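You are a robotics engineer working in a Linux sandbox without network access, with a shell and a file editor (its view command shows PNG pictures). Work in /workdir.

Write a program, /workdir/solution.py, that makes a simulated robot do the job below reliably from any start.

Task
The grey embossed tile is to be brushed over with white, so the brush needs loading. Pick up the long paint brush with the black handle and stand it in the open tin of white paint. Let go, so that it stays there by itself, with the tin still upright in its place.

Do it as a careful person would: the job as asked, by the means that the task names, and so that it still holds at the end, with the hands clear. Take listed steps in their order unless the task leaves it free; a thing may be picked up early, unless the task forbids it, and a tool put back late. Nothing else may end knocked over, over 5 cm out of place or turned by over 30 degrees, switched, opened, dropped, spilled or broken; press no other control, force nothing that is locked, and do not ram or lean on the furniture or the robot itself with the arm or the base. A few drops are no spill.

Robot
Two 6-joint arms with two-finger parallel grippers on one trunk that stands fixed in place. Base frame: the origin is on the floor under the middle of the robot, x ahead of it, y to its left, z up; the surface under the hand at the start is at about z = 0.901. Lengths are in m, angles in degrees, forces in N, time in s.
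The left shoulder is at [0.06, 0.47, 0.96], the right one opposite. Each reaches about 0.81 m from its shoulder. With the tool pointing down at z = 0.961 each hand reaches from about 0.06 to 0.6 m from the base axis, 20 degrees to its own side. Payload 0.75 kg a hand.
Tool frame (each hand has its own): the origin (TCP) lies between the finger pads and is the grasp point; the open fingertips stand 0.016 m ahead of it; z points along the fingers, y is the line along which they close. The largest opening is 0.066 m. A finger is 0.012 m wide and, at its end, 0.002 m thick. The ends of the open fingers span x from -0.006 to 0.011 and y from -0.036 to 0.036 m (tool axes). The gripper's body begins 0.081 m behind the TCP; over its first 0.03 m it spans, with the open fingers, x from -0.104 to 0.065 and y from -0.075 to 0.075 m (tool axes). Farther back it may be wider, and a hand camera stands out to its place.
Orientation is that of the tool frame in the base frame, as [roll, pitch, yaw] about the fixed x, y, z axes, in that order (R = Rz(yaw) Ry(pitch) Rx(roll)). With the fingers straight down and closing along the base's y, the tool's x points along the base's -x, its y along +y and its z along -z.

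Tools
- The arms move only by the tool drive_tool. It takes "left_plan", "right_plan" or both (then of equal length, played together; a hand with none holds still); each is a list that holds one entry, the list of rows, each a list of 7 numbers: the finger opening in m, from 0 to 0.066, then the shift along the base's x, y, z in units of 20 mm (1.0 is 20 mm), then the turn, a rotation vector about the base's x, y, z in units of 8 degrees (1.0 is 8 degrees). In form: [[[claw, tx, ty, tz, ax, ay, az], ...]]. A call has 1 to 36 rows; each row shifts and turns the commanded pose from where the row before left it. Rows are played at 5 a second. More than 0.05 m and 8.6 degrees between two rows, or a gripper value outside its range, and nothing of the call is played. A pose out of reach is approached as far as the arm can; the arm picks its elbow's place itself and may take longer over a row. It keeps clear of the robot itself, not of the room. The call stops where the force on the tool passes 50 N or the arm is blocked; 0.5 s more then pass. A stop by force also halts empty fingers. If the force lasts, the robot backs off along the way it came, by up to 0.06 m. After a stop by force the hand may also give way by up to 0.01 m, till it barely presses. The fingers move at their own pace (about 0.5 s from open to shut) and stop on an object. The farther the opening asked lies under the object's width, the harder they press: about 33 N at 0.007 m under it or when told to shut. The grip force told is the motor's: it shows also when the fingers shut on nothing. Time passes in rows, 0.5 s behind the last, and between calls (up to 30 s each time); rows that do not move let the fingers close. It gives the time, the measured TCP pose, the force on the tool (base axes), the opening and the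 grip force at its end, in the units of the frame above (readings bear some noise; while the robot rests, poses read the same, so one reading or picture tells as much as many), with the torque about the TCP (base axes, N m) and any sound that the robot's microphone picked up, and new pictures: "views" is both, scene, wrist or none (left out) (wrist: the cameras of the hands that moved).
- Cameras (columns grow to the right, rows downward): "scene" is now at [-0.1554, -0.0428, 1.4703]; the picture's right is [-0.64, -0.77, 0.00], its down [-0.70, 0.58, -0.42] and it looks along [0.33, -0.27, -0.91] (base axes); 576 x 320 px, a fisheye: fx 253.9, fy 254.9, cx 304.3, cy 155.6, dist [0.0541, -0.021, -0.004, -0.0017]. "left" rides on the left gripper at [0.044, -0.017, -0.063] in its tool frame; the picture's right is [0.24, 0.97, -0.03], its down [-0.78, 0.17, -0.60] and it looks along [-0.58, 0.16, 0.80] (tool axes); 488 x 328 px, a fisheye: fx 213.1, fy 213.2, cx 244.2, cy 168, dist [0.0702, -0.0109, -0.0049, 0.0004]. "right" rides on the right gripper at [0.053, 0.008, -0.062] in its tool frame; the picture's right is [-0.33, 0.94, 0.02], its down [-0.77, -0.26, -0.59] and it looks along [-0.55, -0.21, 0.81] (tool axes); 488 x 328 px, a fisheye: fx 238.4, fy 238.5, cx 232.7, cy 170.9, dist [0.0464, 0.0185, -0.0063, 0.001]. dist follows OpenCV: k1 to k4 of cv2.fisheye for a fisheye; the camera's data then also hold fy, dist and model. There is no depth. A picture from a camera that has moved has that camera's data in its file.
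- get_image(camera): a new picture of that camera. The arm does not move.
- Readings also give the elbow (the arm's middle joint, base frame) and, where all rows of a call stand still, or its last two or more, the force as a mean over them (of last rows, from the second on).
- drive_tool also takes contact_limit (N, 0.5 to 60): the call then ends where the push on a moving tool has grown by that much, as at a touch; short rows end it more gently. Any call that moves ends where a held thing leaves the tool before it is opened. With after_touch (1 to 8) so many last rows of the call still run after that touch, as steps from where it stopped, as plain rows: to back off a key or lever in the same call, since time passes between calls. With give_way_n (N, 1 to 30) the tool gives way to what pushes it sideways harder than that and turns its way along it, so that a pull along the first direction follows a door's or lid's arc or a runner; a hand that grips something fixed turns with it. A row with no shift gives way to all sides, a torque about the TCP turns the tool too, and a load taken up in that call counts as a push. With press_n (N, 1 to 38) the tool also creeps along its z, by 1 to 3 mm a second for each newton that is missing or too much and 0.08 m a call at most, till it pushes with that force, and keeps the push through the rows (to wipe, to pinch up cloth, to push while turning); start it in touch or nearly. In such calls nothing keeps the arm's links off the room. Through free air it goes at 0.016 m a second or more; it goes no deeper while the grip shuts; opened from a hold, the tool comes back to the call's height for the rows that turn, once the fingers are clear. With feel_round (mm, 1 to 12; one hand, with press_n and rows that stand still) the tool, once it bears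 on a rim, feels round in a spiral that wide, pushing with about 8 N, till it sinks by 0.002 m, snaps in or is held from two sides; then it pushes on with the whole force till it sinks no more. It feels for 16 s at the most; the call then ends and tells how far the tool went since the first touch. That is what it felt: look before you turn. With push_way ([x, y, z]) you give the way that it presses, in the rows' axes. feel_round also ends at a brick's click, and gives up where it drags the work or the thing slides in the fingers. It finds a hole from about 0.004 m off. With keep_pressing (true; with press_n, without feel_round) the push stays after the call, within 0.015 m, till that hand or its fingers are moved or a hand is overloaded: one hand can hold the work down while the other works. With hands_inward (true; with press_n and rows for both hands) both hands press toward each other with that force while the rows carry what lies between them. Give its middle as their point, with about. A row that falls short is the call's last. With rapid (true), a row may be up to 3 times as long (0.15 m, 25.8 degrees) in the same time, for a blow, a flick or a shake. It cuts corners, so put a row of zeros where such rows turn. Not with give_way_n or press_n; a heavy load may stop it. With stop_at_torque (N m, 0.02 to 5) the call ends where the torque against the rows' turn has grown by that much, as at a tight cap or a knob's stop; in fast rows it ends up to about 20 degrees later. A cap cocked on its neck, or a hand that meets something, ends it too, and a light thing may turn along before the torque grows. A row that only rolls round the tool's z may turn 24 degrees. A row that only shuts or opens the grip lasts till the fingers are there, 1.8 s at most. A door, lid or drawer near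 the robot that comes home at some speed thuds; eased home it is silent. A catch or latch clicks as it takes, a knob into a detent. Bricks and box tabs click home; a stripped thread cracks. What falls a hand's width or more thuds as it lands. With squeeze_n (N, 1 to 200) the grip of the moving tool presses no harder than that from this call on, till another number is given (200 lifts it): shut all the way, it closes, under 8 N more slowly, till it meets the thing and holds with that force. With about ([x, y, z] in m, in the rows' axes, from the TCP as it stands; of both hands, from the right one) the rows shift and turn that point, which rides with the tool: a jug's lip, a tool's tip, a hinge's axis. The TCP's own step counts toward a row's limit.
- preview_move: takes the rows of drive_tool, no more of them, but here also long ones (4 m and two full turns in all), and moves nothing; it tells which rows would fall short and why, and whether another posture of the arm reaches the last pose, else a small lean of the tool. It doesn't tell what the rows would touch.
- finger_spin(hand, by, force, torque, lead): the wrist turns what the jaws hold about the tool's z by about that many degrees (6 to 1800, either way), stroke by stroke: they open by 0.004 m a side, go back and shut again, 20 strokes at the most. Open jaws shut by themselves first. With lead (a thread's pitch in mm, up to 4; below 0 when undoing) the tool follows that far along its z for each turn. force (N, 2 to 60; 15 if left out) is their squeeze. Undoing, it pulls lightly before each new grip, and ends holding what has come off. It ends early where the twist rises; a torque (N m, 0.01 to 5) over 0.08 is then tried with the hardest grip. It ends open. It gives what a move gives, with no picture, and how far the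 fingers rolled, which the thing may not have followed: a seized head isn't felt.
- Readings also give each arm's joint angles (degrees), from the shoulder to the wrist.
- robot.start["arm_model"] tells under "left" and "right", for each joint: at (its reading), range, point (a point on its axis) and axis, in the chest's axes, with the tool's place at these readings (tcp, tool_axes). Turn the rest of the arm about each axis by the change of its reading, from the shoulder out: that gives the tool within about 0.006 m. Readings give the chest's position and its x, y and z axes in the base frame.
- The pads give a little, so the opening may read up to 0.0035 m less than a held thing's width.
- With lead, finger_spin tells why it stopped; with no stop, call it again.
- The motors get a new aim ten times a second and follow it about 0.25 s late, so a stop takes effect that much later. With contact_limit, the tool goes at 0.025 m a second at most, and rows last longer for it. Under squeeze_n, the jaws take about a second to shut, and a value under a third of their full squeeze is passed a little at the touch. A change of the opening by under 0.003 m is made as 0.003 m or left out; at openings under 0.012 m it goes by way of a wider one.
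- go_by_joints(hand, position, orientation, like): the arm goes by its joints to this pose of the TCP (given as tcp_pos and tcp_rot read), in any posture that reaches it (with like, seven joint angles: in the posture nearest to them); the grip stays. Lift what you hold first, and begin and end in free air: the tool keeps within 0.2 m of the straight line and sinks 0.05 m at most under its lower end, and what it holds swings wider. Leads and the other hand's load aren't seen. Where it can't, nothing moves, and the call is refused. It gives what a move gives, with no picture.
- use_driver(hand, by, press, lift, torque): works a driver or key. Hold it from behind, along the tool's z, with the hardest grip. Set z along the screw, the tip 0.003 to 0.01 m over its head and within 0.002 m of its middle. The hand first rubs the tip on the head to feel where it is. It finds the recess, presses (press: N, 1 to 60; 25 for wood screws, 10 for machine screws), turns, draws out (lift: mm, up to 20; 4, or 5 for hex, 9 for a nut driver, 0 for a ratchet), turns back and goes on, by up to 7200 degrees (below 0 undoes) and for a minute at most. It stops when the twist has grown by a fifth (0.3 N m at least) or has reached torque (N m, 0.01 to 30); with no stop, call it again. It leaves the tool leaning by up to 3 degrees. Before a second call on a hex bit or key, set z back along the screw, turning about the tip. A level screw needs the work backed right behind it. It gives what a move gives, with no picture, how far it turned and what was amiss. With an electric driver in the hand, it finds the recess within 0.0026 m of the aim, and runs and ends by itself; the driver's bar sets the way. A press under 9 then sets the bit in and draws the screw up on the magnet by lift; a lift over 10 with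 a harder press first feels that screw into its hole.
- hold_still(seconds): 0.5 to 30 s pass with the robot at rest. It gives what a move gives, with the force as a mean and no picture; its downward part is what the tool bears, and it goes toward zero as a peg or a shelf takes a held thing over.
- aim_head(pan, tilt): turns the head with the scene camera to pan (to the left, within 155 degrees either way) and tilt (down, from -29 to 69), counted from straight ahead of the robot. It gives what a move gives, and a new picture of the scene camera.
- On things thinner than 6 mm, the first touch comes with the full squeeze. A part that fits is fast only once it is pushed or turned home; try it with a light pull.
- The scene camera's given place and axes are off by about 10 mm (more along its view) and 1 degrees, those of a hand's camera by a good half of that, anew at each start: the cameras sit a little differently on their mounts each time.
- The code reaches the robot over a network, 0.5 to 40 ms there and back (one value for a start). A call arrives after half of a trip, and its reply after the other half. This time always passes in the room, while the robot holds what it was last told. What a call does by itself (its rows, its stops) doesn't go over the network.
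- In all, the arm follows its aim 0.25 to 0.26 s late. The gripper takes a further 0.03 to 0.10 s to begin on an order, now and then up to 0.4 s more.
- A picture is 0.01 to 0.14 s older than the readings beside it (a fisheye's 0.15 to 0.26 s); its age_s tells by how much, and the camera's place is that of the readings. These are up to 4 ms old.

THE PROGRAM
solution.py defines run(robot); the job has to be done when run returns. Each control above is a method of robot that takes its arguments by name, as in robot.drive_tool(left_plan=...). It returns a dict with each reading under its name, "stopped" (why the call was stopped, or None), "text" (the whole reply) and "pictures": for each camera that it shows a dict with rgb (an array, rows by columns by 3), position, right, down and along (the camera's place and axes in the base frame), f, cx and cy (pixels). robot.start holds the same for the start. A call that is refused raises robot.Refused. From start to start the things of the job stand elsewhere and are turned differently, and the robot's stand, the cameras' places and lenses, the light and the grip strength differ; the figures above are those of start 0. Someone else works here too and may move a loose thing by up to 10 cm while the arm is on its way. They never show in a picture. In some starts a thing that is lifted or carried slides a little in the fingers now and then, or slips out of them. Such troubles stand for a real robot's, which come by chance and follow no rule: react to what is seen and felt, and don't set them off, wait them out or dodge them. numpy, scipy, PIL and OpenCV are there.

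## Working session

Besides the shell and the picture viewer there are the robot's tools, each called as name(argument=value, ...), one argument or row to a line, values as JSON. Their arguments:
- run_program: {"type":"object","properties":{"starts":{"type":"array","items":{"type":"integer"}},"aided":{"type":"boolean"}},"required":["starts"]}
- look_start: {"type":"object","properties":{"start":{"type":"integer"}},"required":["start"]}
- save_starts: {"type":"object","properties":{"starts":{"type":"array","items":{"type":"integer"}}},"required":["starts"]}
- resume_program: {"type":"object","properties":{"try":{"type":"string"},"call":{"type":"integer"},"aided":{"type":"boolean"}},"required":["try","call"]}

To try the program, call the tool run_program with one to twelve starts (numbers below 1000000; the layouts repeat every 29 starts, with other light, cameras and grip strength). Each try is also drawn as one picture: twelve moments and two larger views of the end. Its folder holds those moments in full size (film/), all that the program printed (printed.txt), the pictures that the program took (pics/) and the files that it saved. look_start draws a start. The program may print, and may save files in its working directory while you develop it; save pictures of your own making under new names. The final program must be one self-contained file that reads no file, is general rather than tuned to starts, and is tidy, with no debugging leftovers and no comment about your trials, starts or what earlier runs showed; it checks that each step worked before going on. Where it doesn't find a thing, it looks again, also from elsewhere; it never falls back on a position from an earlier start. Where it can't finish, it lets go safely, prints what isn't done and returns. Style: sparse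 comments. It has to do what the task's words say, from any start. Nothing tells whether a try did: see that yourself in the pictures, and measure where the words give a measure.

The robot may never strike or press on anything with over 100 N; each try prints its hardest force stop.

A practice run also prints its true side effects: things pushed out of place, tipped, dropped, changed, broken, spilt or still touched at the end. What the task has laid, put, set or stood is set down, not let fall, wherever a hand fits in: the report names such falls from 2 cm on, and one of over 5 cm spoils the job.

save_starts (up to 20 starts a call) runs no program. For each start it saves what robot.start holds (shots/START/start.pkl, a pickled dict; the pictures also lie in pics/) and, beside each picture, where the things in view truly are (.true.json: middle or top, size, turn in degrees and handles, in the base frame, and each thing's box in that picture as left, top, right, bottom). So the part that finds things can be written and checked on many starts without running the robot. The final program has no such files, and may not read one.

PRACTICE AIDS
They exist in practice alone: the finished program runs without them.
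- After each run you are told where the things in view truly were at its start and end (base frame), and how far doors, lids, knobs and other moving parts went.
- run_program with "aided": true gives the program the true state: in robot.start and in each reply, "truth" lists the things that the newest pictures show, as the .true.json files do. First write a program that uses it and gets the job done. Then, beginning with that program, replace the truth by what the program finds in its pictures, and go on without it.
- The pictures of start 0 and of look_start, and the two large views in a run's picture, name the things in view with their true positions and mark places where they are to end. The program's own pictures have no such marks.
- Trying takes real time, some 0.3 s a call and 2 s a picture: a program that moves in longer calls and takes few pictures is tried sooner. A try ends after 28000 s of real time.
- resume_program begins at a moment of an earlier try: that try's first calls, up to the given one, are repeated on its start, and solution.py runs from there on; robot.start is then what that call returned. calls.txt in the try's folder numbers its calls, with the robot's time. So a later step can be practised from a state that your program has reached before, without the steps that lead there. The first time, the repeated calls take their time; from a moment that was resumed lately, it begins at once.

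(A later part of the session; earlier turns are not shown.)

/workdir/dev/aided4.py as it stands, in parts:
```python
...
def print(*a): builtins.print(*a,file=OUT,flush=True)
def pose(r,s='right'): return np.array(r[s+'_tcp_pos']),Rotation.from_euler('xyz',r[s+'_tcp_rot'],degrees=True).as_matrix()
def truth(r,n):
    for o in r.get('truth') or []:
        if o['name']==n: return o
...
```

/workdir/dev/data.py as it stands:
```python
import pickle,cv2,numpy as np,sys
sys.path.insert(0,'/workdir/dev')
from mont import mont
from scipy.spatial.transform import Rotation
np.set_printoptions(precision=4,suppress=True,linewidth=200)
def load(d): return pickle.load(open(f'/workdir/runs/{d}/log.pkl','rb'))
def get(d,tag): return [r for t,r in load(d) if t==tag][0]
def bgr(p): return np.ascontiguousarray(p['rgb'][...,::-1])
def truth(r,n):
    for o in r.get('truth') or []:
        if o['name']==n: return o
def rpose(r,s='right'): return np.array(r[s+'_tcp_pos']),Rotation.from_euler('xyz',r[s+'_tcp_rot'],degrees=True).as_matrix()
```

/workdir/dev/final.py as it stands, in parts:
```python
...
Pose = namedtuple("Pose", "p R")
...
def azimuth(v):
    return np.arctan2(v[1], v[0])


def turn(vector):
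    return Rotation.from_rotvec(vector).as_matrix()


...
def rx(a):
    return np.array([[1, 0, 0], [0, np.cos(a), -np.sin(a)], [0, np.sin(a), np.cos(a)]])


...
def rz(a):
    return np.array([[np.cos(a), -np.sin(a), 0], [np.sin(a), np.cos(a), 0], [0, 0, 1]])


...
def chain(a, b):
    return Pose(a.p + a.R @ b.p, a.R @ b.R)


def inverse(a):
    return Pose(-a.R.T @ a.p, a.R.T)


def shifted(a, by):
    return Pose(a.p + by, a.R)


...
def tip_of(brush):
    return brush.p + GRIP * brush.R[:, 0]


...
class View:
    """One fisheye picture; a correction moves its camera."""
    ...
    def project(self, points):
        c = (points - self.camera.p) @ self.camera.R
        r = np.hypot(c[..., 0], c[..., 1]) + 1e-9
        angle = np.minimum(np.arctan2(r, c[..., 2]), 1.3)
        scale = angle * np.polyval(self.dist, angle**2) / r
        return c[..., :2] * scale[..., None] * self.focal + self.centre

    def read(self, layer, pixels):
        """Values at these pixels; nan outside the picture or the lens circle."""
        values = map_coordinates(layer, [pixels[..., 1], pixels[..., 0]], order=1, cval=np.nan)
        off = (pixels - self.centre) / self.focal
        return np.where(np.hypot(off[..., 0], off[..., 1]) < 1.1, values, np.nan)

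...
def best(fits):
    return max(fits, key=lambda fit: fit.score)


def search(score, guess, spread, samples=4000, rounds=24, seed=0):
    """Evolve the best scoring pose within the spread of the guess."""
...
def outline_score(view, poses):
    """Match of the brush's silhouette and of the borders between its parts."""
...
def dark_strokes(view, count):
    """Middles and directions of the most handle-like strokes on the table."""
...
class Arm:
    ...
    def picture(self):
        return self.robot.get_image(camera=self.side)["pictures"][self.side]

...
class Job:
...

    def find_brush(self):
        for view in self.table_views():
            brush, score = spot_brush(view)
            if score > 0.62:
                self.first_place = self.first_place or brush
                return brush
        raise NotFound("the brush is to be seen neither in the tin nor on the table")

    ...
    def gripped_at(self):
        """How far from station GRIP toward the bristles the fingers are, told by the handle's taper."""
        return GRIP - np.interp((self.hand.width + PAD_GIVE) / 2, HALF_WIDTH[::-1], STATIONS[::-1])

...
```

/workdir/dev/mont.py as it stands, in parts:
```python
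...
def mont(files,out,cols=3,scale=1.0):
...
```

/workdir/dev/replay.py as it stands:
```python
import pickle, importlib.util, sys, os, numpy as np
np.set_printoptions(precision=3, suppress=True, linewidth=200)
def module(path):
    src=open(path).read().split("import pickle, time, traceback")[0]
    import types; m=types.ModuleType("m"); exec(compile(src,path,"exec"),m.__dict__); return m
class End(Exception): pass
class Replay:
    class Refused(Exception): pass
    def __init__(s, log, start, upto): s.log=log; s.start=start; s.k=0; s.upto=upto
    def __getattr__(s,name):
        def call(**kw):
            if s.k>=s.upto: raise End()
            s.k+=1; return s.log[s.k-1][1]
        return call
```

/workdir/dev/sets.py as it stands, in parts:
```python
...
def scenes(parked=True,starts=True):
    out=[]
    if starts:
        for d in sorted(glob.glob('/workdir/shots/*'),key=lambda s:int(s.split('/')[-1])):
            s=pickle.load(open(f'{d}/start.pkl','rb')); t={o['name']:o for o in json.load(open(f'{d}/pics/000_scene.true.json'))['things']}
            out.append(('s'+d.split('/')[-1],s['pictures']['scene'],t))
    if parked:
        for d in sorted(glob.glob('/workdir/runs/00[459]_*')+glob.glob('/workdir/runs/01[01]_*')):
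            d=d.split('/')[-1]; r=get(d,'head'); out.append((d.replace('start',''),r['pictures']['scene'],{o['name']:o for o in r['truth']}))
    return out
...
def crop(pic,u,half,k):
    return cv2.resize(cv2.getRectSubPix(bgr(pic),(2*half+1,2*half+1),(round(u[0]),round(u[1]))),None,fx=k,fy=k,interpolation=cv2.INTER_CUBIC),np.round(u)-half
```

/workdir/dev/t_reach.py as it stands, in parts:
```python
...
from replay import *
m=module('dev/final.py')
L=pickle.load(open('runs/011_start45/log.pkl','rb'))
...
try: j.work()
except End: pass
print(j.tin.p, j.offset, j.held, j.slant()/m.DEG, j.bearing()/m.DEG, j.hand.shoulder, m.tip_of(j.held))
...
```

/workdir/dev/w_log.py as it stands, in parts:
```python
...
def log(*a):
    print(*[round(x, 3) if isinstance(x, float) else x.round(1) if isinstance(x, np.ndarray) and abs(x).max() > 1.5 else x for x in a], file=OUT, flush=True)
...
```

```bash
cd /workdir && python3 - <<'E'
import pickle,glob,numpy as np
for d in sorted(glob.glob('runs/01[1-4]_*')):
    L=pickle.load(open(d+'/log.pkl','rb')); n=0
    for k,(t,r) in enumerate(L):
        if t.endswith('/grip') and not L[k-1][0].endswith('/grip'):
            n+=1
            if n>2: break
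            j=k-1
            while 'right_tcp_pos' not in L[j][1]: j-=1
            z0=L[j][1]['right_tcp_pos'][2]; out=[]; i=k
            b0=[o for o in r['truth'] if 'brush' in o['name']][0]
            while L[i][0].endswith('/grip'):
                q=L[i][1]; out.append("%.1f/%.0f"%((z0-q['right_tcp_pos'][2])*1000,q['right_ft_force'][2])); i+=1
            b=[o for o in q['truth'] if 'brush' in o['name']][0]
            print(d[5:].replace('start',''),' '.join(out[-8:]),'w',q['right_gripper_width'],'shift',round(np.linalg.norm(np.subtract(b['centre'],b0['centre']))*1000),b['tilt'])
E
```

```text
011_12 2.2/6 5.1/6 8.4/5 11.4/6 11.7/10 11.8/6 w 0.0133 shift 3 4
011_12 6.2/6 6.9/6 10.1/6 11.6/6 14.9/6 17.2/6 17.3/11 18.0/10 w 0.0126 shift 1 1
011_35 3.2/5 6.6/6 9.7/8 9.7/13 10.0/10 w 0.0141 shift 1 3
011_39 1.4/1 2.2/6 4.8/6 7.8/5 10.3/6 12.4/8 12.4/15 14.6/9 w 0.0135 shift 1 3
011_45 3.6/-1 4.2/3 6.3/9 6.3/13 8.5/9 w 0.0138 shift 1 2
011_45 0.7/6 3.8/5 6.9/4 10.0/5 10.4/14 11.0/13 w 0.0139 shift 4 5
012_45 1.0/4 1.1/5 5.3/6 8.5/5 9.4/9 9.4/14 9.7/10 w 0.0139 shift 2 4
012_45 2.4/-1 4.3/0 5.7/3 7.7/6 10.6/9 10.6/9 11.2/9 w 0.0139 shift 1 3
012_66 2.3/1 3.9/6 7.0/8 7.1/12 8.8/13 w 0.0135 shift 4 3
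012_68 11.2/6 13.8/6 17.0/5 19.8/5 22.8/6 24.8/9 24.8/14 27.2/11 w 0.0127 shift 4 1
012_74 6.9/6 10.5/7 12.6/5 15.7/6 18.1/6 19.9/8 20.0/17 20.5/11 w 0.0131 shift 3 6
013_39 19.9/15 21.6/6 21.5/5 21.5/11 23.2/7 23.1/12 25.0/12 26.7/16 w 0.0107 shift 4 2
013_39 3.9/6 6.9/6 10.7/6 12.7/7 15.6/6 17.8/9 17.8/14 18.0/9 w 0.0135 shift 5 6
014_58 2.7/6 5.9/6 8.6/6 11.5/7 14.2/6 15.5/15 15.5/18 15.8/19 w 0.0139 shift 5 2
014_59 3.9/6 7.9/7 10.6/6 13.2/7 13.4/20 13.7/19 w 0.0139 shift 7 10
014_59 15.2/7 17.7/7 20.6/7 23.2/8 26.6/8 27.4/18 27.5/27 27.8/1 w 0.0167 shift 13 3
014_60 3.0/6 6.8/6 9.6/7 11.8/6 12.0/18 12.0/16 w 0.0139 shift 11 6
014_61 2.9/8 6.8/7 9.1/8 12.1/8 14.3/11 14.3/19 14.7/13 w 0.0133 shift 5 3
014_62 1.6/5 4.3/8 7.0/7 10.2/8 10.4/16 10.7/8 w 0.014 shift 6 0
014_63 7.4/8 9.7/8 13.6/8 16.1/8 20.0/7 22.0/10 22.0/19 22.8/12 w 0.0125 shift 11 4
014_65 3.3/5 5.4/7 8.9/6 12.0/6 14.9/6 18.4/6 18.9/13 19.3/6 w 0.0131 shift 6 3
014_67 1.0/2 2.0/3 3.4/3 4.7/4 5.5/6 6.5/6 6.9/8 7.9/4 w 0.0 shift 0 3
014_67 11.4/7 14.0/8 17.6/8 20.2/8 22.9/8 25.3/10 25.5/16 25.5/12 w 0.0135 shift 3 0
014_69 18.9/7 21.8/8 24.3/6 28.1/7 30.7/7 32.4/9 32.5/15 33.0/12 w 0.0101 shift 4 3
014_69 19.1/6 21.5/6 25.0/6 28.8/4 31.1/8 33.1/8 33.1/11 33.4/10 w 0.0132 shift 4 3
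014_71 13.1/3 14.2/6 14.9/6 15.3/6 18.6/5 22.2/6 22.4/10 22.5/14 w 0.013 shift 2 5
014_72 0.5/5 3.7/7 5.6/7 7.8/7 11.8/7 13.2/13 13.3/16 13.2/14 w 0.0138 shift 12 5
014_73 12.0/6 14.4/6 18.2/5 20.9/6 23.5/6 26.1/8 26.2/15 26.4/12 w 0.0136 shift 11 5
```

```bash
cd /workdir && cat dev/mont.py; python3 - <<'E'
import sys; sys.path.insert(0,'dev')
from data import *
from replay import module
m=module('dev/final.py')
ims=[]
for d in ('014_start72','014_start60','014_start73','014_start63','014_start59','014_start69'):
    L=load(d)
    k=[k for k,(t,r) in enumerate(L) if t.endswith('/grip')][0]
    pic=L[k-1][1]['pictures']['right']; p,R=rpose(L[k-2][1]); v=m.View(pic); im=bgr(pic)
    for y in (-0.023,0.023):
        for dz in (0,):
            u=v.project(p+R@[0,y,0.016]-dz*m.UP); cv2.circle(im,tuple(map(int,u)),3,(0,255,0),-1)
    for dz in (0,0.01,0.02):
        u=v.project(p+R@[0,0,0.008]-dz*m.UP); cv2.circle(im,tuple(map(int,u)),2,(0,0,255),-1)
    cv2.putText(im,d,(150,20),0,0.5,(0,255,255)); ims.append(im[0:290,40:440])
cv2.imwrite('/tmp/a.png',np.vstack([np.hstack(ims[:3]),np.hstack(ims[3:])]))
E
```

```text
import sys, cv2, numpy as np
def mont(files,out,cols=3,scale=1.0):
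    ims=[cv2.imread(f) if isinstance(f,str) else f for f in files]
    ims=[cv2.resize(i,None,fx=scale,fy=scale,interpolation=cv2.INTER_CUBIC) for i in ims]
    h=max(i.shape[0] for i in ims); w=max(i.shape[1] for i in ims)
    rows=(len(ims)+cols-1)//cols
    M=np.zeros((rows*h,cols*w,3),np.uint8)
    for k,i in enumerate(ims):
        M[k//cols*h:k//cols*h+i.shape[0],k%cols*w:k%cols*w+i.shape[1]]=i
        if isinstance(files[k],str): cv2.putText(M,files[k][-34:],(k%cols*w+3,k//cols*h+12),0,0.4,(0,255,255),1)
    cv2.imwrite(out,M)
if __name__=='__main__':
    mont(sys.argv[4:],sys.argv[1],int(sys.argv[2]),float(sys.argv[3]))
```

View /tmp/a.png

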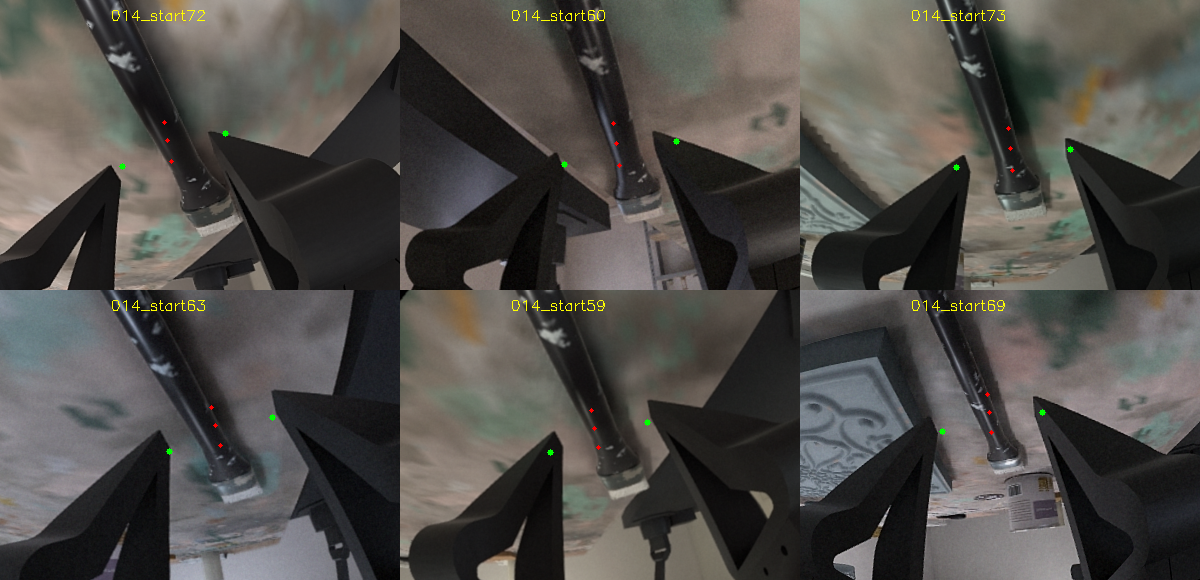

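```bash
cd /workdir && cat > dev/rel.py <<'E'
import pickle,glob,numpy as np,sys
def st(r):
    tr={o['name']:o for o in r.get('truth') or []}
    b,n=tr.get('long black brush'),tr.get('white paint tin')
    y,l=np.radians(b['yaw']),np.radians(b['tilt']-90); d=np.array([np.cos(y)*np.sin(l),np.sin(y)*np.sin(l),-np.cos(l)])
    t=(np.array(b['centre'])+0.1445*d-n['centre']-[0,0,0.047])*1000
    return "(%.0f %.0f %.0f) %d"%(t[0]*np.cos(y)+t[1]*np.sin(y),-t[0]*np.sin(y)+t[1]*np.cos(y),t[2],b['tilt']-90), np.array(n['centre'])
for d in sorted(glob.glob('/workdir/runs/'+sys.argv[1])):
    L=pickle.load(open(d+'/log.pkl','rb'))
    ks=[k for k,(t,r) in enumerate(L) if t.endswith('/dip')]
    if not ks: continue
    k=ks[-1]
    print(d.split('/')[-1].replace('start',''),' | '.join("%s z%.1f F%.0f"%(st(L[j][1])[0],(L[j][1]['right_tcp_pos'][2]-L[k][1]['right_tcp_pos'][2])*1000,L[j][1]['right_ft_force'][2]) for j in (k-1,k,k+1)),'| end',st(L[k+5][1])[0],'w',L[k][1]['right_gripper_width'],'tin',round(1000*np.linalg.norm(st(L[k+5][1])[1]-st(L[ks[0]-1][1])[1])))
E
python3 dev/rel.py '01[1-4]*'; python3 - <<'E'
import json
print([o for o in json.load(open('/workdir/shots/4/pics/000_scene.true.json'))['things'] if 'brush' in o['name'] or 'tin' in o['name']])
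E
```

```text
011_12 (7 -8 -55) 24 z34.6 F5 | (20 -11 -87) 25 z0.0 F6 | (36 0 -72) 42 z-0.1 F4 | end (35 -0 -72) 42 w 0.0126 tin 0
011_35 (10 -6 -56) 25 z32.1 F0 | (21 -9 -89) 25 z0.0 F5 | (34 1 -85) 37 z-2.5 F4 | end (35 -1 -84) 38 w 0.0145 tin 0
011_39 (6 4 -58) 24 z31.4 F4 | (20 5 -89) 25 z0.0 F6 | (34 1 -89) 36 z-5.3 F3 | end (34 1 -89) 36 w 0.0138 tin 1
012_45 (19 -1 -89) 22 z7.8 F9 | (31 2 -88) 30 z0.0 F2 | (35 1 -89) 36 z-3.9 F4 | end (35 1 -89) 36 w 0.0138 tin 6
012_66 (18 7 -88) 21 z4.4 F5 | (29 8 -89) 25 z0.0 F6 | (35 3 -83) 38 z-7.4 F3 | end (34 2 -82) 38 w 0.0134 tin 0
012_68 (7 3 -58) 26 z32.4 F6 | (18 4 -89) 27 z0.0 F6 | (33 2 -79) 39 z-5.9 F2 | end (34 2 -77) 40 w 0.0133 tin 0
012_74 (27 -0 -88) 25 z3.0 F9 | (28 0 -89) 27 z0.0 F6 | (33 1 -85) 37 z0.4 F-2 | end (34 -0 -85) 37 w 0.0126 tin 6
013_39 (7 -0 -56) 25 z33.0 F4 | (18 4 -89) 25 z0.0 F5 | (33 1 -89) 36 z-5.4 F2 | end (33 2 -89) 36 w 0.0127 tin 0
014_58 (7 5 -49) 26 z39.8 F6 | (17 9 -88) 26 z0.0 F4 | (34 -1 -89) 36 z-1.1 F4 | end (34 -1 -89) 36 w 0.0134 tin 1
014_60 (10 6 -53) 26 z35.3 F6 | (23 10 -89) 26 z0.0 F5 | (33 5 -88) 36 z-2.2 F3 | end (33 5 -88) 36 w 0.0139 tin 0
014_61 (11 3 -52) 26 z37.0 F6 | (20 6 -89) 26 z0.0 F4 | (35 1 -78) 40 z-0.2 F-2 | end (35 1 -78) 40 w 0.0133 tin 0
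014_62 (11 4 -51) 26 z39.0 F6 | (21 5 -89) 26 z0.0 F5 | (35 1 -64) 45 z0.0 F0 | end (35 1 -64) 45 w 0.0138 tin 0
014_63 (9 2 -52) 26 z36.3 F8 | (20 5 -88) 26 z0.0 F5 | (34 4 -88) 36 z0.2 F3 | end (34 4 -88) 36 w 0.0125 tin 1
014_65 (12 -4 -51) 26 z35.9 F4 | (18 -3 -88) 25 z0.0 F3 | (34 -0 -89) 36 z-0.1 F2 | end (34 -0 -89) 36 w 0.0131 tin 0
014_67 (10 -2 -57) 27 z36.8 F6 | (29 -1 -89) 31 z0.0 F3 | (34 -1 -89) 36 z-0.9 F3 | end (34 -1 -89) 36 w 0.0138 tin 0
014_69 (8 -0 -51) 26 z38.6 F6 | (22 2 -90) 26 z0.0 F5 | (36 0 -88) 37 z-2.3 F4 | end (36 0 -88) 37 w 0.0132 tin 0
014_71 (8 -1 -53) 27 z35.0 F1 | (20 1 -87) 27 z0.0 F2 | (33 -1 -83) 38 z0.5 F1 | end (35 -1 -81) 39 w 0.013 tin 0
014_72 (8 6 -47) 26 z37.9 F6 | (19 10 -84) 26 z0.0 F6 | (35 1 -86) 37 z1.0 F4 | end (35 1 -86) 37 w 0.0135 tin 0
014_73 (11 -2 -55) 26 z35.2 F5 | (25 -0 -89) 27 z0.0 F5 | (35 -0 -87) 37 z-0.1 F-1 | end (35 -0 -87) 37 w 0.0133 tin 0
[{'name': 'long black brush', 'centre': [0.307, -0.247, 0.899], 'size': [0.289, 0.039, 0.015], 'yaw': 86.0, 'tilt': 3, 'foot_top_z': [0.89, 0.907], 'box': [316, 266, 414, 289]}, {'name': 'white paint tin', 'centre': [0.522, -0.067, 0.938], 'size': [0.087, 0.087, 0.094], 'yaw': -92.0, 'tilt': 0, 'foot_top_z': [0.891, 0.985], 'box': [288, 201, 317, 241]}]
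```

View /tmp/a.png

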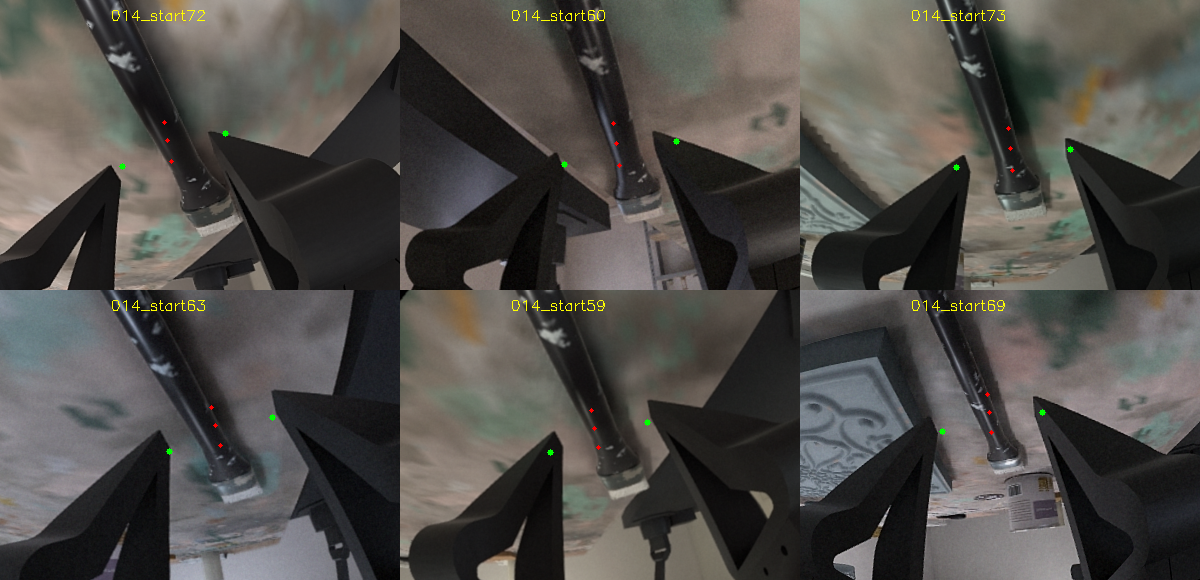

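```bash
cd /workdir && sed -i 's/    except End: pass/    except Exception as e: print(d,"diverged",r.k)/' dev/collect.py && python3 - <<'E'
s=open('/workdir/dev/collect.py').read()
s=s.replace("    r=Replay(L,st,len(L))","    st['chest position']=L[0][1]['chest position']\n    r=Replay(L,st,len(L))")
open('/workdir/dev/collect.py','w').write(s)
E
cat >> dev/w_hooks.py <<'E'
STATES = []
_watch = Job.watch
def watch(s, views):
    rec = dict(k=len(LOG), tin=tuple(s.tin), corr=tuple(s.correction), hand=tuple(s.hand.pose), held=tuple(s.held), offset=s.offset.copy(), at=s.gripped_at(),
               pics=(LOG[-2][1]["pictures"].get("scene"), LOG[-1][1]["pictures"]["left"]), truth=dict(s.robot.true))
    STATES.append(rec)
    try:
        x = _watch(s, views); rec["fit"] = tuple(chain(shifted(s.hand.pose, s.offset), s.held)); return x
    finally: pickle.dump(STATES, open("states.pkl", "wb"))
Job.watch = watch
E
OMP_NUM_THREADS=1 python3 dev/collect.py '01[1-4]*'; ls runs/01[1-4]*/states.pkl | wc -l; python3 /tmp/v.py 014_start71 012_start74 012_start45 011_start12
```

```text
/workdir/runs/012_start74 diverged 4
/workdir/runs/013_start39 diverged 4
21Traceback (most recent call last):
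  File "/tmp/v.py", line 6, in <module>
    w=pickle.load(open(f'/workdir/runs/{d}/states.pkl','rb'))[0]
      ~~~~~~~~~~~~~~~~~~~~~~~~~~~~~~~~~~~~~~~~~~~~~~~~~~~~~~~^^^
IndexError: list index out of range
```

View /tmp/a.png

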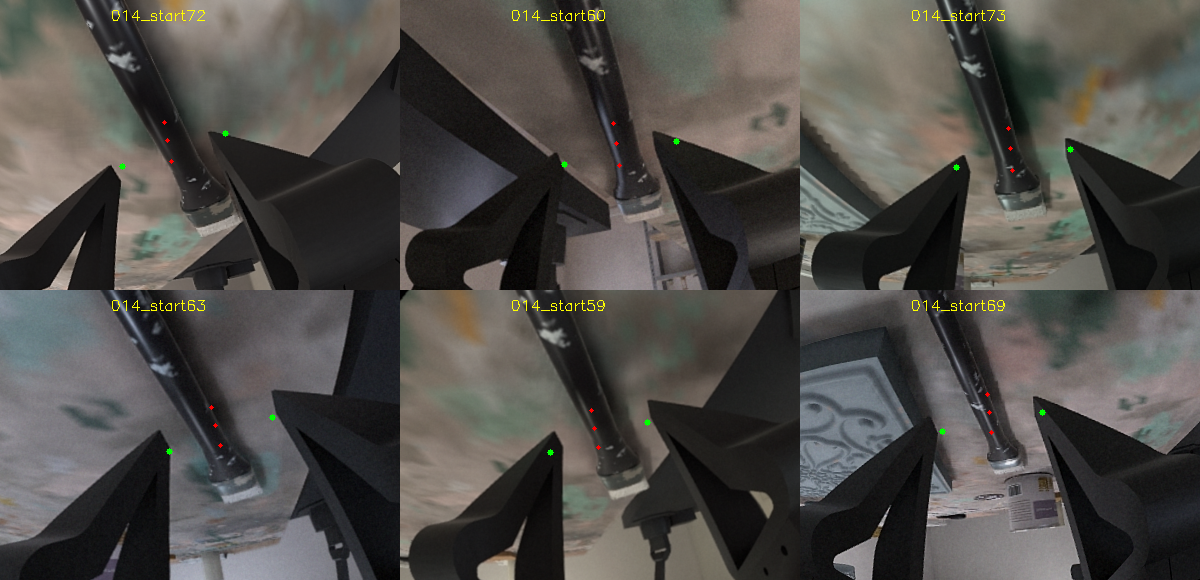

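```bash
cd /workdir && sed -i "s/st\['chest position'\]=L\[0\]\[1\]\['chest position'\]/st.update({k:v for k,v in L[0][1].items() if k.startswith('right') or k.startswith('chest')})/" dev/collect.py && rm runs/012_start74/states.pkl runs/013_start39/states.pkl && python3 - <<'E'
import pickle
for d in ('012_start74','013_start39'):
  L=pickle.load(open(f'/workdir/runs/{d}/log.pkl','rb'))
  print([(t,r.get('right_tcp_pos'),r.get('left_tcp_pos')) for t,r in L[:5]])
E
OMP_NUM_THREADS=1 python3 dev/collect.py '01[1-4]*'; python3 /tmp/v.py 014_start71 012_start74 012_start45 011_start12 && echo drawn
```

```text
[('work', [0.2705, -0.1068, 1.171], [0.2839, 0.4735, 1.2255]), ('work/let_go', [0.2852, -0.4693, 1.2239], [0.2839, 0.4735, 1.2254]), ('work/find_tin/head_view', [0.2852, -0.4693, 1.2239], [0.2839, 0.4735, 1.2254]), ('work/find_tin/helper_posts', None, None), ('work/find_tin', [0.2852, -0.4693, 1.2239], [0.544, 0.306, 1.229])]
[('work', [0.2761, -0.4728, 1.2298], [0.2845, 0.4681, 1.2226]), ('work/let_go', [0.2783, -0.4705, 1.2207], [0.2845, 0.4683, 1.2226]), ('work/find_tin/head_view', [0.2783, -0.4705, 1.2207], [0.2845, 0.4683, 1.2226]), ('work/find_tin/helper_posts', None, None), ('work/find_tin', [0.2783, -0.4705, 1.2207], [0.5152, 0.2596, 1.2297])]
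drawn
```

View /tmp/a.png

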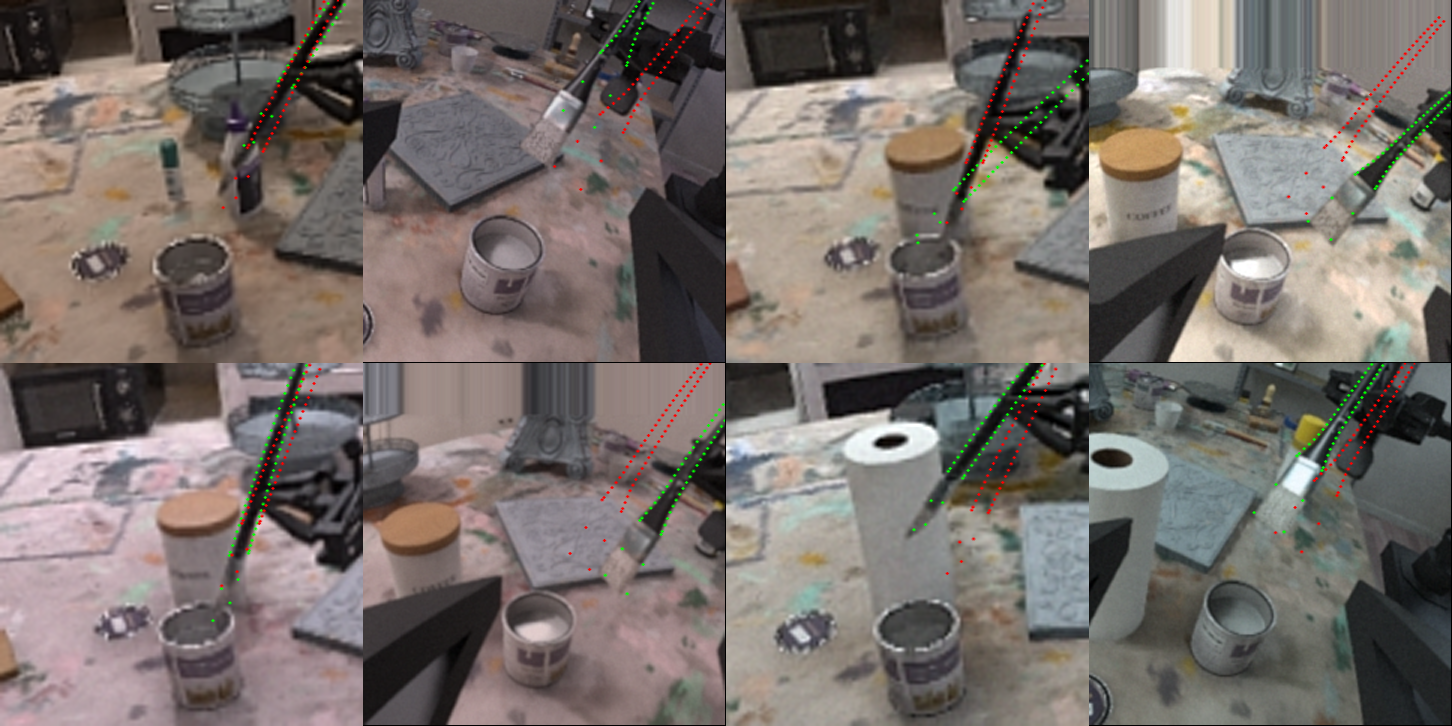

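```bash
cd /workdir && cat > dev/t_watch.py <<'E'
import sys,glob; sys.path.insert(0,'/workdir/dev')
from replay import *
from multiprocessing import Pool
m=module('/workdir/dev/final.py'); P=m.Pose
def true_pose(w,ex):
    b,n=w['truth']['long black brush'],w['truth']['white paint tin']
    y,l=np.radians(b['yaw']),np.radians(b['tilt']-90); d=np.array([np.cos(y)*np.sin(l),np.sin(y)*np.sin(l),-np.cos(l)])
    tip=np.array(b['centre'])+0.1445*d-n['centre']-0.047*m.UP+w['tin'][0]
    R=m.turn(np.cross(ex.R[:,0],d))@ex.R
    return P(tip-m.GRIP*R[:,0],R)
def cases(first=True):
    out=[]
    for f in sorted(glob.glob('/workdir/runs/*/states.pkl')):
        W=[w for w in pickle.load(open(f,'rb')) if w['truth'] and (not first or not w['offset'].any())]
        out+=[(f.split('/')[-2].replace('start',''),w) for w in W[:2]]
    return out
def setup(w):
    V=m.View(w['pics'][0]),m.View(w['pics'][1],P(*w['corr']))
    ex=m.chain(m.shifted(P(*w['hand']),w['offset']),P(*w['held']))
    return V,ex,true_pose(w,ex),lambda p: sum(m.outline_score(v,p) for v in V)
def one(a):
    name,w=a; V,ex,tr,score=setup(w)
    ref=m.search(score,tr,[.012,.015,.015,0,5,6]); e=lambda f: "%.2f/%d"%(f.score,1000*np.linalg.norm(m.tip_of(f.pose)-m.tip_of(ref.pose)))
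    x=m.chain(m.inverse(ex),ref.pose)
    s=f"{name} ref {ref.score:.2f} {(x.p*1000).round()} {m.Rotation.from_matrix(x.R).as_rotvec(degrees=True).round()}"
    for sp in ([.04,.05,.06,0,7,9],[.055,.055,.055,0,32,12]):
        for seed in (1,2):
            f=m.search(score,ex,sp,6000,seed=seed); g=m.search(score,f.pose,[.07,.003,.003,0,2,2],1500,12)
            s+=' | '+e(f)+'>'+e(m.best([f,g]))
    return s
if __name__=='__main__':
    with Pool(2) as p:
        for s in p.imap(one,cases()): print(' '.join(s.split()),flush=True)
E
time OMP_NUM_THREADS=1 python3 dev/t_watch.py
```

```text
011_12 ref 1.08 [ -8. 23. -25.] [ 0. 9. -3.] | 0.85/10>1.05/3 | 0.85/10>1.05/3 | 1.07/0>1.08/0 | 1.07/0>1.08/0
011_35 ref 1.24 [-17. -5. 5.] [ 0. -1. -2.] | 1.24/0>1.24/0 | 1.24/0>1.24/0 | 1.24/0>1.24/0 | 1.24/0>1.24/0
011_39 ref 1.32 [ 16. -33. -5.] [ 0. -4. -0.] | 1.32/0>1.32/0 | 1.32/0>1.32/0 | 1.32/0>1.32/0 | 1.32/0>1.32/0
011_45 ref 1.25 [ 0. -56. 15.] [-0. 3. 4.] | 0.95/12>0.95/12 | 0.95/12>0.95/12 | 1.14/1>1.26/0 | 1.14/1>1.26/0
011_45 ref 1.13 [ 0. -56. 9.] [-0. -3. 2.] | 1.04/8>1.06/5 | 1.04/8>1.06/5 | 1.10/3>1.24/1 | 0.97/41>1.04/7
012_45 ref 1.26 [ -1. -57. 8.] [-0. -2. 4.] | 1.05/15>1.05/16 | 1.05/15>1.05/15 | 1.08/8>1.28/5 | 1.08/7>1.29/5
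012_66 ref 1.40 [-12. 3. 6.] [-0. -6. 4.] | 1.40/0>1.40/0 | 1.40/0>1.40/0 | 1.40/0>1.40/0 | 1.40/0>1.40/0
012_68 ref 1.30 [-15. -20. 21.] [ 0. -2. 1.] | 1.30/0>1.30/0 | 1.30/0>1.30/0 | 1.30/0>1.30/0 | 1.30/0>1.30/0
012_74 ref 1.06 [ 4. -55. 10.] [ 0. -1. -2.] | 0.94/5>1.03/3 | 0.82/125>0.84/134 | 0.93/28>0.93/28 | 0.93/29>0.93/29
013_39 ref 1.27 [ 16. -31. -7.] [ 0. -0. -0.] | 1.27/0>1.27/0 | 1.27/0>1.27/0 | 1.27/0>1.27/0 | 1.27/0>1.27/0
014_58 ref 1.40 [19. 1. 6.] [ 0. -6. -0.] | 1.40/0>1.40/0 | 1.40/0>1.40/0 | 1.40/0>1.40/0 | 1.40/0>1.40/0
014_60 ref 1.16 [ 9. -5. -11.] [ 0. -2. 3.] | 1.16/0>1.16/0 | 1.16/0>1.16/0 | 1.16/0>1.16/0 | 1.16/0>1.16/0
014_61 ref 1.23 [6. 4. 3.] [ 0. -2. -2.] | 1.23/0>1.23/0 | 1.23/0>1.23/0 | 1.23/0>1.23/0 | 1.23/0>1.23/0
014_62 ref 1.22 [-5. 23. -4.] [-0. -0. -3.] | 1.24/5>1.24/5 | 1.24/5>1.24/5 | 1.24/5>1.24/5 | 1.24/5>1.24/5
014_63 ref 1.27 [ -3. -13. -3.] [-0. -1. 5.] | 1.27/0>1.27/0 | 1.27/0>1.27/0 | 1.27/0>1.27/0 | 1.27/0>1.27/0
014_65 ref 1.18 [-4. 5. -1.] [0. 3. 0.] | 1.18/0>1.18/0 | 1.17/0>1.18/0 | 1.17/0>1.18/0 | 1.17/0>1.18/0
014_67 ref 1.38 [ 14. 18. -13.] [0. 2. 2.] | 1.38/0>1.38/0 | 1.38/0>1.38/0 | 1.38/0>1.38/0 | 1.38/0>1.38/0
014_69 ref 1.22 [-8. 3. -5.] [-0. 5. -2.] | 1.22/0>1.22/0 | 1.15/8>1.15/8 | 1.22/0>1.22/0 | 1.22/0>1.22/0
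014_71 ref 1.01 [ 5. 39. -6.] [0. 4. 6.] | 1.10/26>1.10/26 | 1.01/0>1.01/0 | 1.11/67>1.11/67 | 1.11/67>1.11/67
014_72 ref 1.32 [ 16. -25. -1.] [ 0. -5. 1.] | 1.32/0>1.32/0 | 1.32/0>1.32/0 | 1.32/0>1.32/0 | 1.32/0>1.32/0
014_73 ref 1.24 [ 11. 15. -15.] [-0. 1. 2.] | 1.24/0>1.24/0 | 1.24/1>1.24/0 | 1.24/0>1.24/0 | 1.24/0>1.24/0
real	0m47.423s
user	1m29.424s
sys	0m0.154s
```

```bash
cd /workdir && cat > /tmp/v2.py <<'E'
import sys; sys.path.insert(0,'/workdir/dev')
from sets import *
from replay import module
from functools import partial
m=module('/workdir/dev/final.py'); ims=[]
L=load('014_start59')
tr=m.Pose(np.array([0.28,-0.438,0.917]),m.rz(98*m.DEG)); tr=m.shifted(tr,-0.0155*tr.R[:,0])
for k,(t,r) in list(enumerate(L))[95:]:
    for c,pic in (r.get('pictures') or {}).items():
        if c=='left': continue
        v=m.View(pic); u=v.project(tr.p)
        f=m.search(partial(m.lying_score,v),tr,[.04,.03,0,0,0,6])
        f2=m.search(partial(m.outline_score,v),m.Pose(f.pose.p,f.pose.R@m.rx(np.pi/2)),[.03,.01,.01,0,5,5])
        f3=m.search(partial(m.outline_score,v),f.pose,[.03,.01,.01,0,5,5])
        ds=m.dark_strokes(v,8); rank=[i for i,s in enumerate(ds) if np.linalg.norm(s.p-tr.p)<0.09]
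        print(k+1,c,u.round(),'lying %.2f edge %.2f flat %.2f'%(f.score,f2.score,f3.score),rank)
        h,z=(50,3.5) if c=='scene' else (117,1.5)
        ims.append(crop(pic,u,h,z)[0][70:280])
mont(ims,'/tmp/a.png',4)
E
python3 /tmp/v2.py
```

```text
96 scene [424. 183.] lying 0.13 edge 0.83 flat 0.74 [4]
98 scene [427.  70.] lying 0.22 edge 0.76 flat 0.68 [0, 4]
99 scene [500. 192.] lying 0.16 edge 0.81 flat 0.71 []
100 scene [353. 111.] lying 0.19 edge 0.83 flat 0.73 [0, 6]
101 scene [424. 183.] lying 0.13 edge 0.82 flat 0.73 [3]
103 right [ 69. -30.] lying 0.05 edge 0.11 flat 0.10 []
105 right [151. -15.] lying 0.04 edge 0.08 flat 0.08 []
```

View /tmp/a.png

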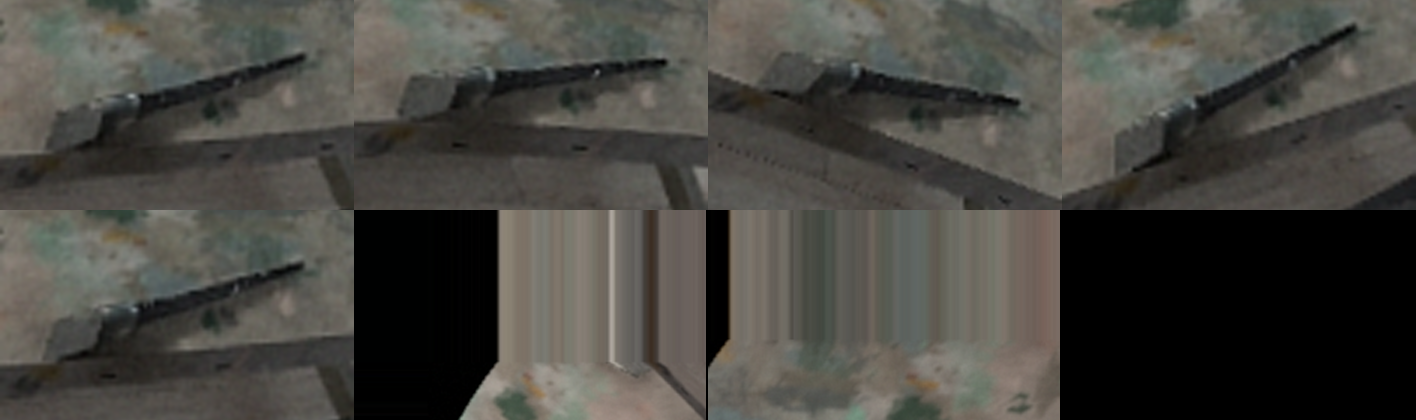

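```bash
cd /workdir && cat > dev/t_spot.py <<'E'
import sys,glob; sys.path.insert(0,'/workdir/dev')
from sets import *
from replay import module
from functools import partial
from multiprocessing import Pool
m=module('/workdir/dev/final.py'); P=m.Pose
def heads(pat='01[2-9]_*'):
    out=[]
    for d in sorted(glob.glob('/workdir/runs/00[459]_*')+glob.glob('/workdir/runs/010_*')):
        d=d.split('/')[-1]; r=get(d,'head'); out.append((d.replace('start',''),r['pictures']['scene'],truth(r,'long black brush')))
    for d in sorted(glob.glob('/workdir/runs/'+pat)):
        d=d.split('/')[-1]; seen=[]
        if not os.path.exists(f'/workdir/runs/{d}/log.pkl'): continue
        for k,(t,r) in enumerate(load(d)):
            if t.endswith('head_view') and ('work/find_tin' in t or 'find_brush' in t):
                b=truth(r,'long black brush')
                if b and b['centre'][2]<0.95: out.append((d.replace('start','')+'#%d'%(k+1),r['pictures']['scene'],b))
    return out
def is_true(p,b):
    return np.linalg.norm(p.p[:2]-b['centre'][:2])<0.08 and np.cos(m.azimuth(p.R[:,0])-np.radians(b['yaw']))>0.98
def one(a):
    name,pic,b=a; v=m.View(pic); rows=[]
    for i,stroke in enumerate(m.dark_strokes(v,12)):
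        for way in (m.rz(0),m.rz(np.pi)):
            g=m.chain(stroke,P(0.025*way[:,0],way))
            f=m.search(partial(m.lying_score,v),g,[0.06,0.008,0,0,0,5],1000,8)
            o=[m.search(partial(m.outline_score,v),P(f.pose.p,f.pose.R@m.rx(r)),[0.015,0.005,0,0,0,2],250,3).score for r in (0,np.pi/2)]
            rev=is_true(P(f.pose.p,f.pose.R@m.rz(np.pi)),b)
            rows.append((1 if is_true(f.pose,b) else -1 if rev else 0,i,f.score,*o))
    return name,np.array(rows)
if __name__=='__main__':
    with Pool(2) as p: R=p.map(one,heads(),1)
    pickle.dump(R,open('/tmp/spot.pkl','wb'))
E
time OMP_NUM_THREADS=1 python3 dev/t_spot.py; cat > /tmp/an.py <<'E'
import pickle,numpy as np
np.set_printoptions(precision=2,suppress=True,linewidth=200)
R=pickle.load(open('/tmp/spot.pkl','rb')); print(len(R))
for wl in (1,0.6,0.5,0.4,0.25,0):
    T=[];F=[]
    for n,r in R:
        s=wl*r[:,2]+(1-wl)*r[:,3:].max(1)
        T.append(s[r[:,0]==1].max(initial=0)); F.append(s[r[:,0]!=1].max())
    T,F=np.array(T),np.array(F)
    print(wl,'true',np.sort(T)[:9],'false',np.sort(F)[-5:],'margin',np.sort(T-F)[:8])
for n,r in R:
    t=r[r[:,0]==1]
    if len(t)==0 or t[:,1].min()>2 or t[:,2].max()<0.66: print(n,t[:1])
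E
python3 /tmp/an.py
```

```text
Traceback (most recent call last):
  File "/workdir/dev/t_spot.py", line 32, in <module>
    with Pool(2) as p: R=p.map(one,heads(),1)
                                   ~~~~~^^
  File "/workdir/dev/t_spot.py", line 10, in heads
    d=d.split('/')[-1]; r=get(d,'head'); out.append((d.replace('start',''),r['pictures']['scene'],truth(r,'long black brush')))
                          ~~~^^^^^^^^^^
  File "/workdir/dev/data.py", line 7, in get
    def get(d,tag): return [r for t,r in load(d) if t==tag][0]
                           ~~~~~~~~~~~~~~~~~~~~~~~~~~~~~~~~^^^
IndexError: list index out of range

real	0m0.513s
user	0m0.370s
sys	0m0.127s
Traceback (most recent call last):
  File "/tmp/an.py", line 3, in <module>
    R=pickle.load(open('/tmp/spot.pkl','rb')); print(len(R))
                  ~~~~^^^^^^^^^^^^^^^^^^^^^^
FileNotFoundError: [Errno 2] No such file or directory: '/tmp/spot.pkl'
```

```bash
cd /workdir && python3 - <<'E'
s=open('dev/t_spot.py').read()
s=s.replace("d=d.split('/')[-1]; r=get(d,'head'); out.append(","d=d.split('/')[-1]; r=([r for t,r in load(d) if t=='head']+[None])[0]\n        if r: out.append(")
open('dev/t_spot.py','w').write(s)
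E
time OMP_NUM_THREADS=1 python3 dev/t_spot.py; python3 /tmp/an.py
```

```text
46
1 true [0.   0.22 0.22 0.24 0.25 0.65 0.67 0.71 0.73] false [0.56 0.56 0.58 0.59 0.61] margin [-0.47 -0.26 -0.26 -0.23 -0.21  0.16  0.2   0.21]
0.6 true [0.   0.4  0.43 0.45 0.48 0.71 0.71 0.71 0.74] false [0.59 0.59 0.59 0.6  0.63] margin [-0.53 -0.13 -0.12 -0.1  -0.06  0.16  0.17  0.19]
0.5 true [0.   0.44 0.48 0.5  0.54 0.71 0.72 0.72 0.74] false [0.6  0.61 0.61 0.61 0.63] margin [-0.56 -0.11 -0.09 -0.08 -0.04  0.15  0.16  0.17]
0.4 true [0.   0.48 0.53 0.56 0.59 0.71 0.73 0.74 0.74] false [0.62 0.63 0.64 0.64 0.64] margin [-0.6  -0.11 -0.09 -0.05 -0.01  0.14  0.14  0.15]
0.25 true [0.   0.55 0.61 0.65 0.68 0.71 0.73 0.74 0.74] false [0.67 0.68 0.68 0.68 0.68] margin [-0.65 -0.13 -0.05 -0.01  0.02  0.1   0.1   0.1 ]
0 true [0.   0.65 0.71 0.71 0.73 0.73 0.73 0.73 0.73] false [0.77 0.77 0.78 0.79 0.82] margin [-0.74 -0.17 -0.04 -0.02  0.01  0.01  0.01  0.02]
005_16 [[1.   3.   0.84 0.77 0.77]]
005_7 [[1.   3.   0.67 0.78 0.65]]
012_45#4 [[1.   3.   0.77 0.73 0.73]]
012_45#30 [[1.   3.   0.76 0.73 0.73]]
014_58#3 [[1.   5.   0.71 0.71 0.65]]
014_58#20 [[1.   3.   0.81 0.73 0.65]]
014_59#96 [[1.   4.   0.22 0.74 0.78]]
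014_59#98 [[1.   4.   0.24 0.6  0.65]]
014_59#99 []
014_59#100 [[1.   0.   0.25 0.78 0.82]]
014_59#101 [[1.   3.   0.22 0.74 0.74]]
014_63#3 [[1.   4.   0.86 0.73 0.7 ]]
014_65#3 [[1.   5.   0.65 0.78 0.68]]
014_72#3 [[1.   3.   0.84 0.74 0.72]]
real	1m14.804s
user	2m24.956s
sys	0m0.595s
```

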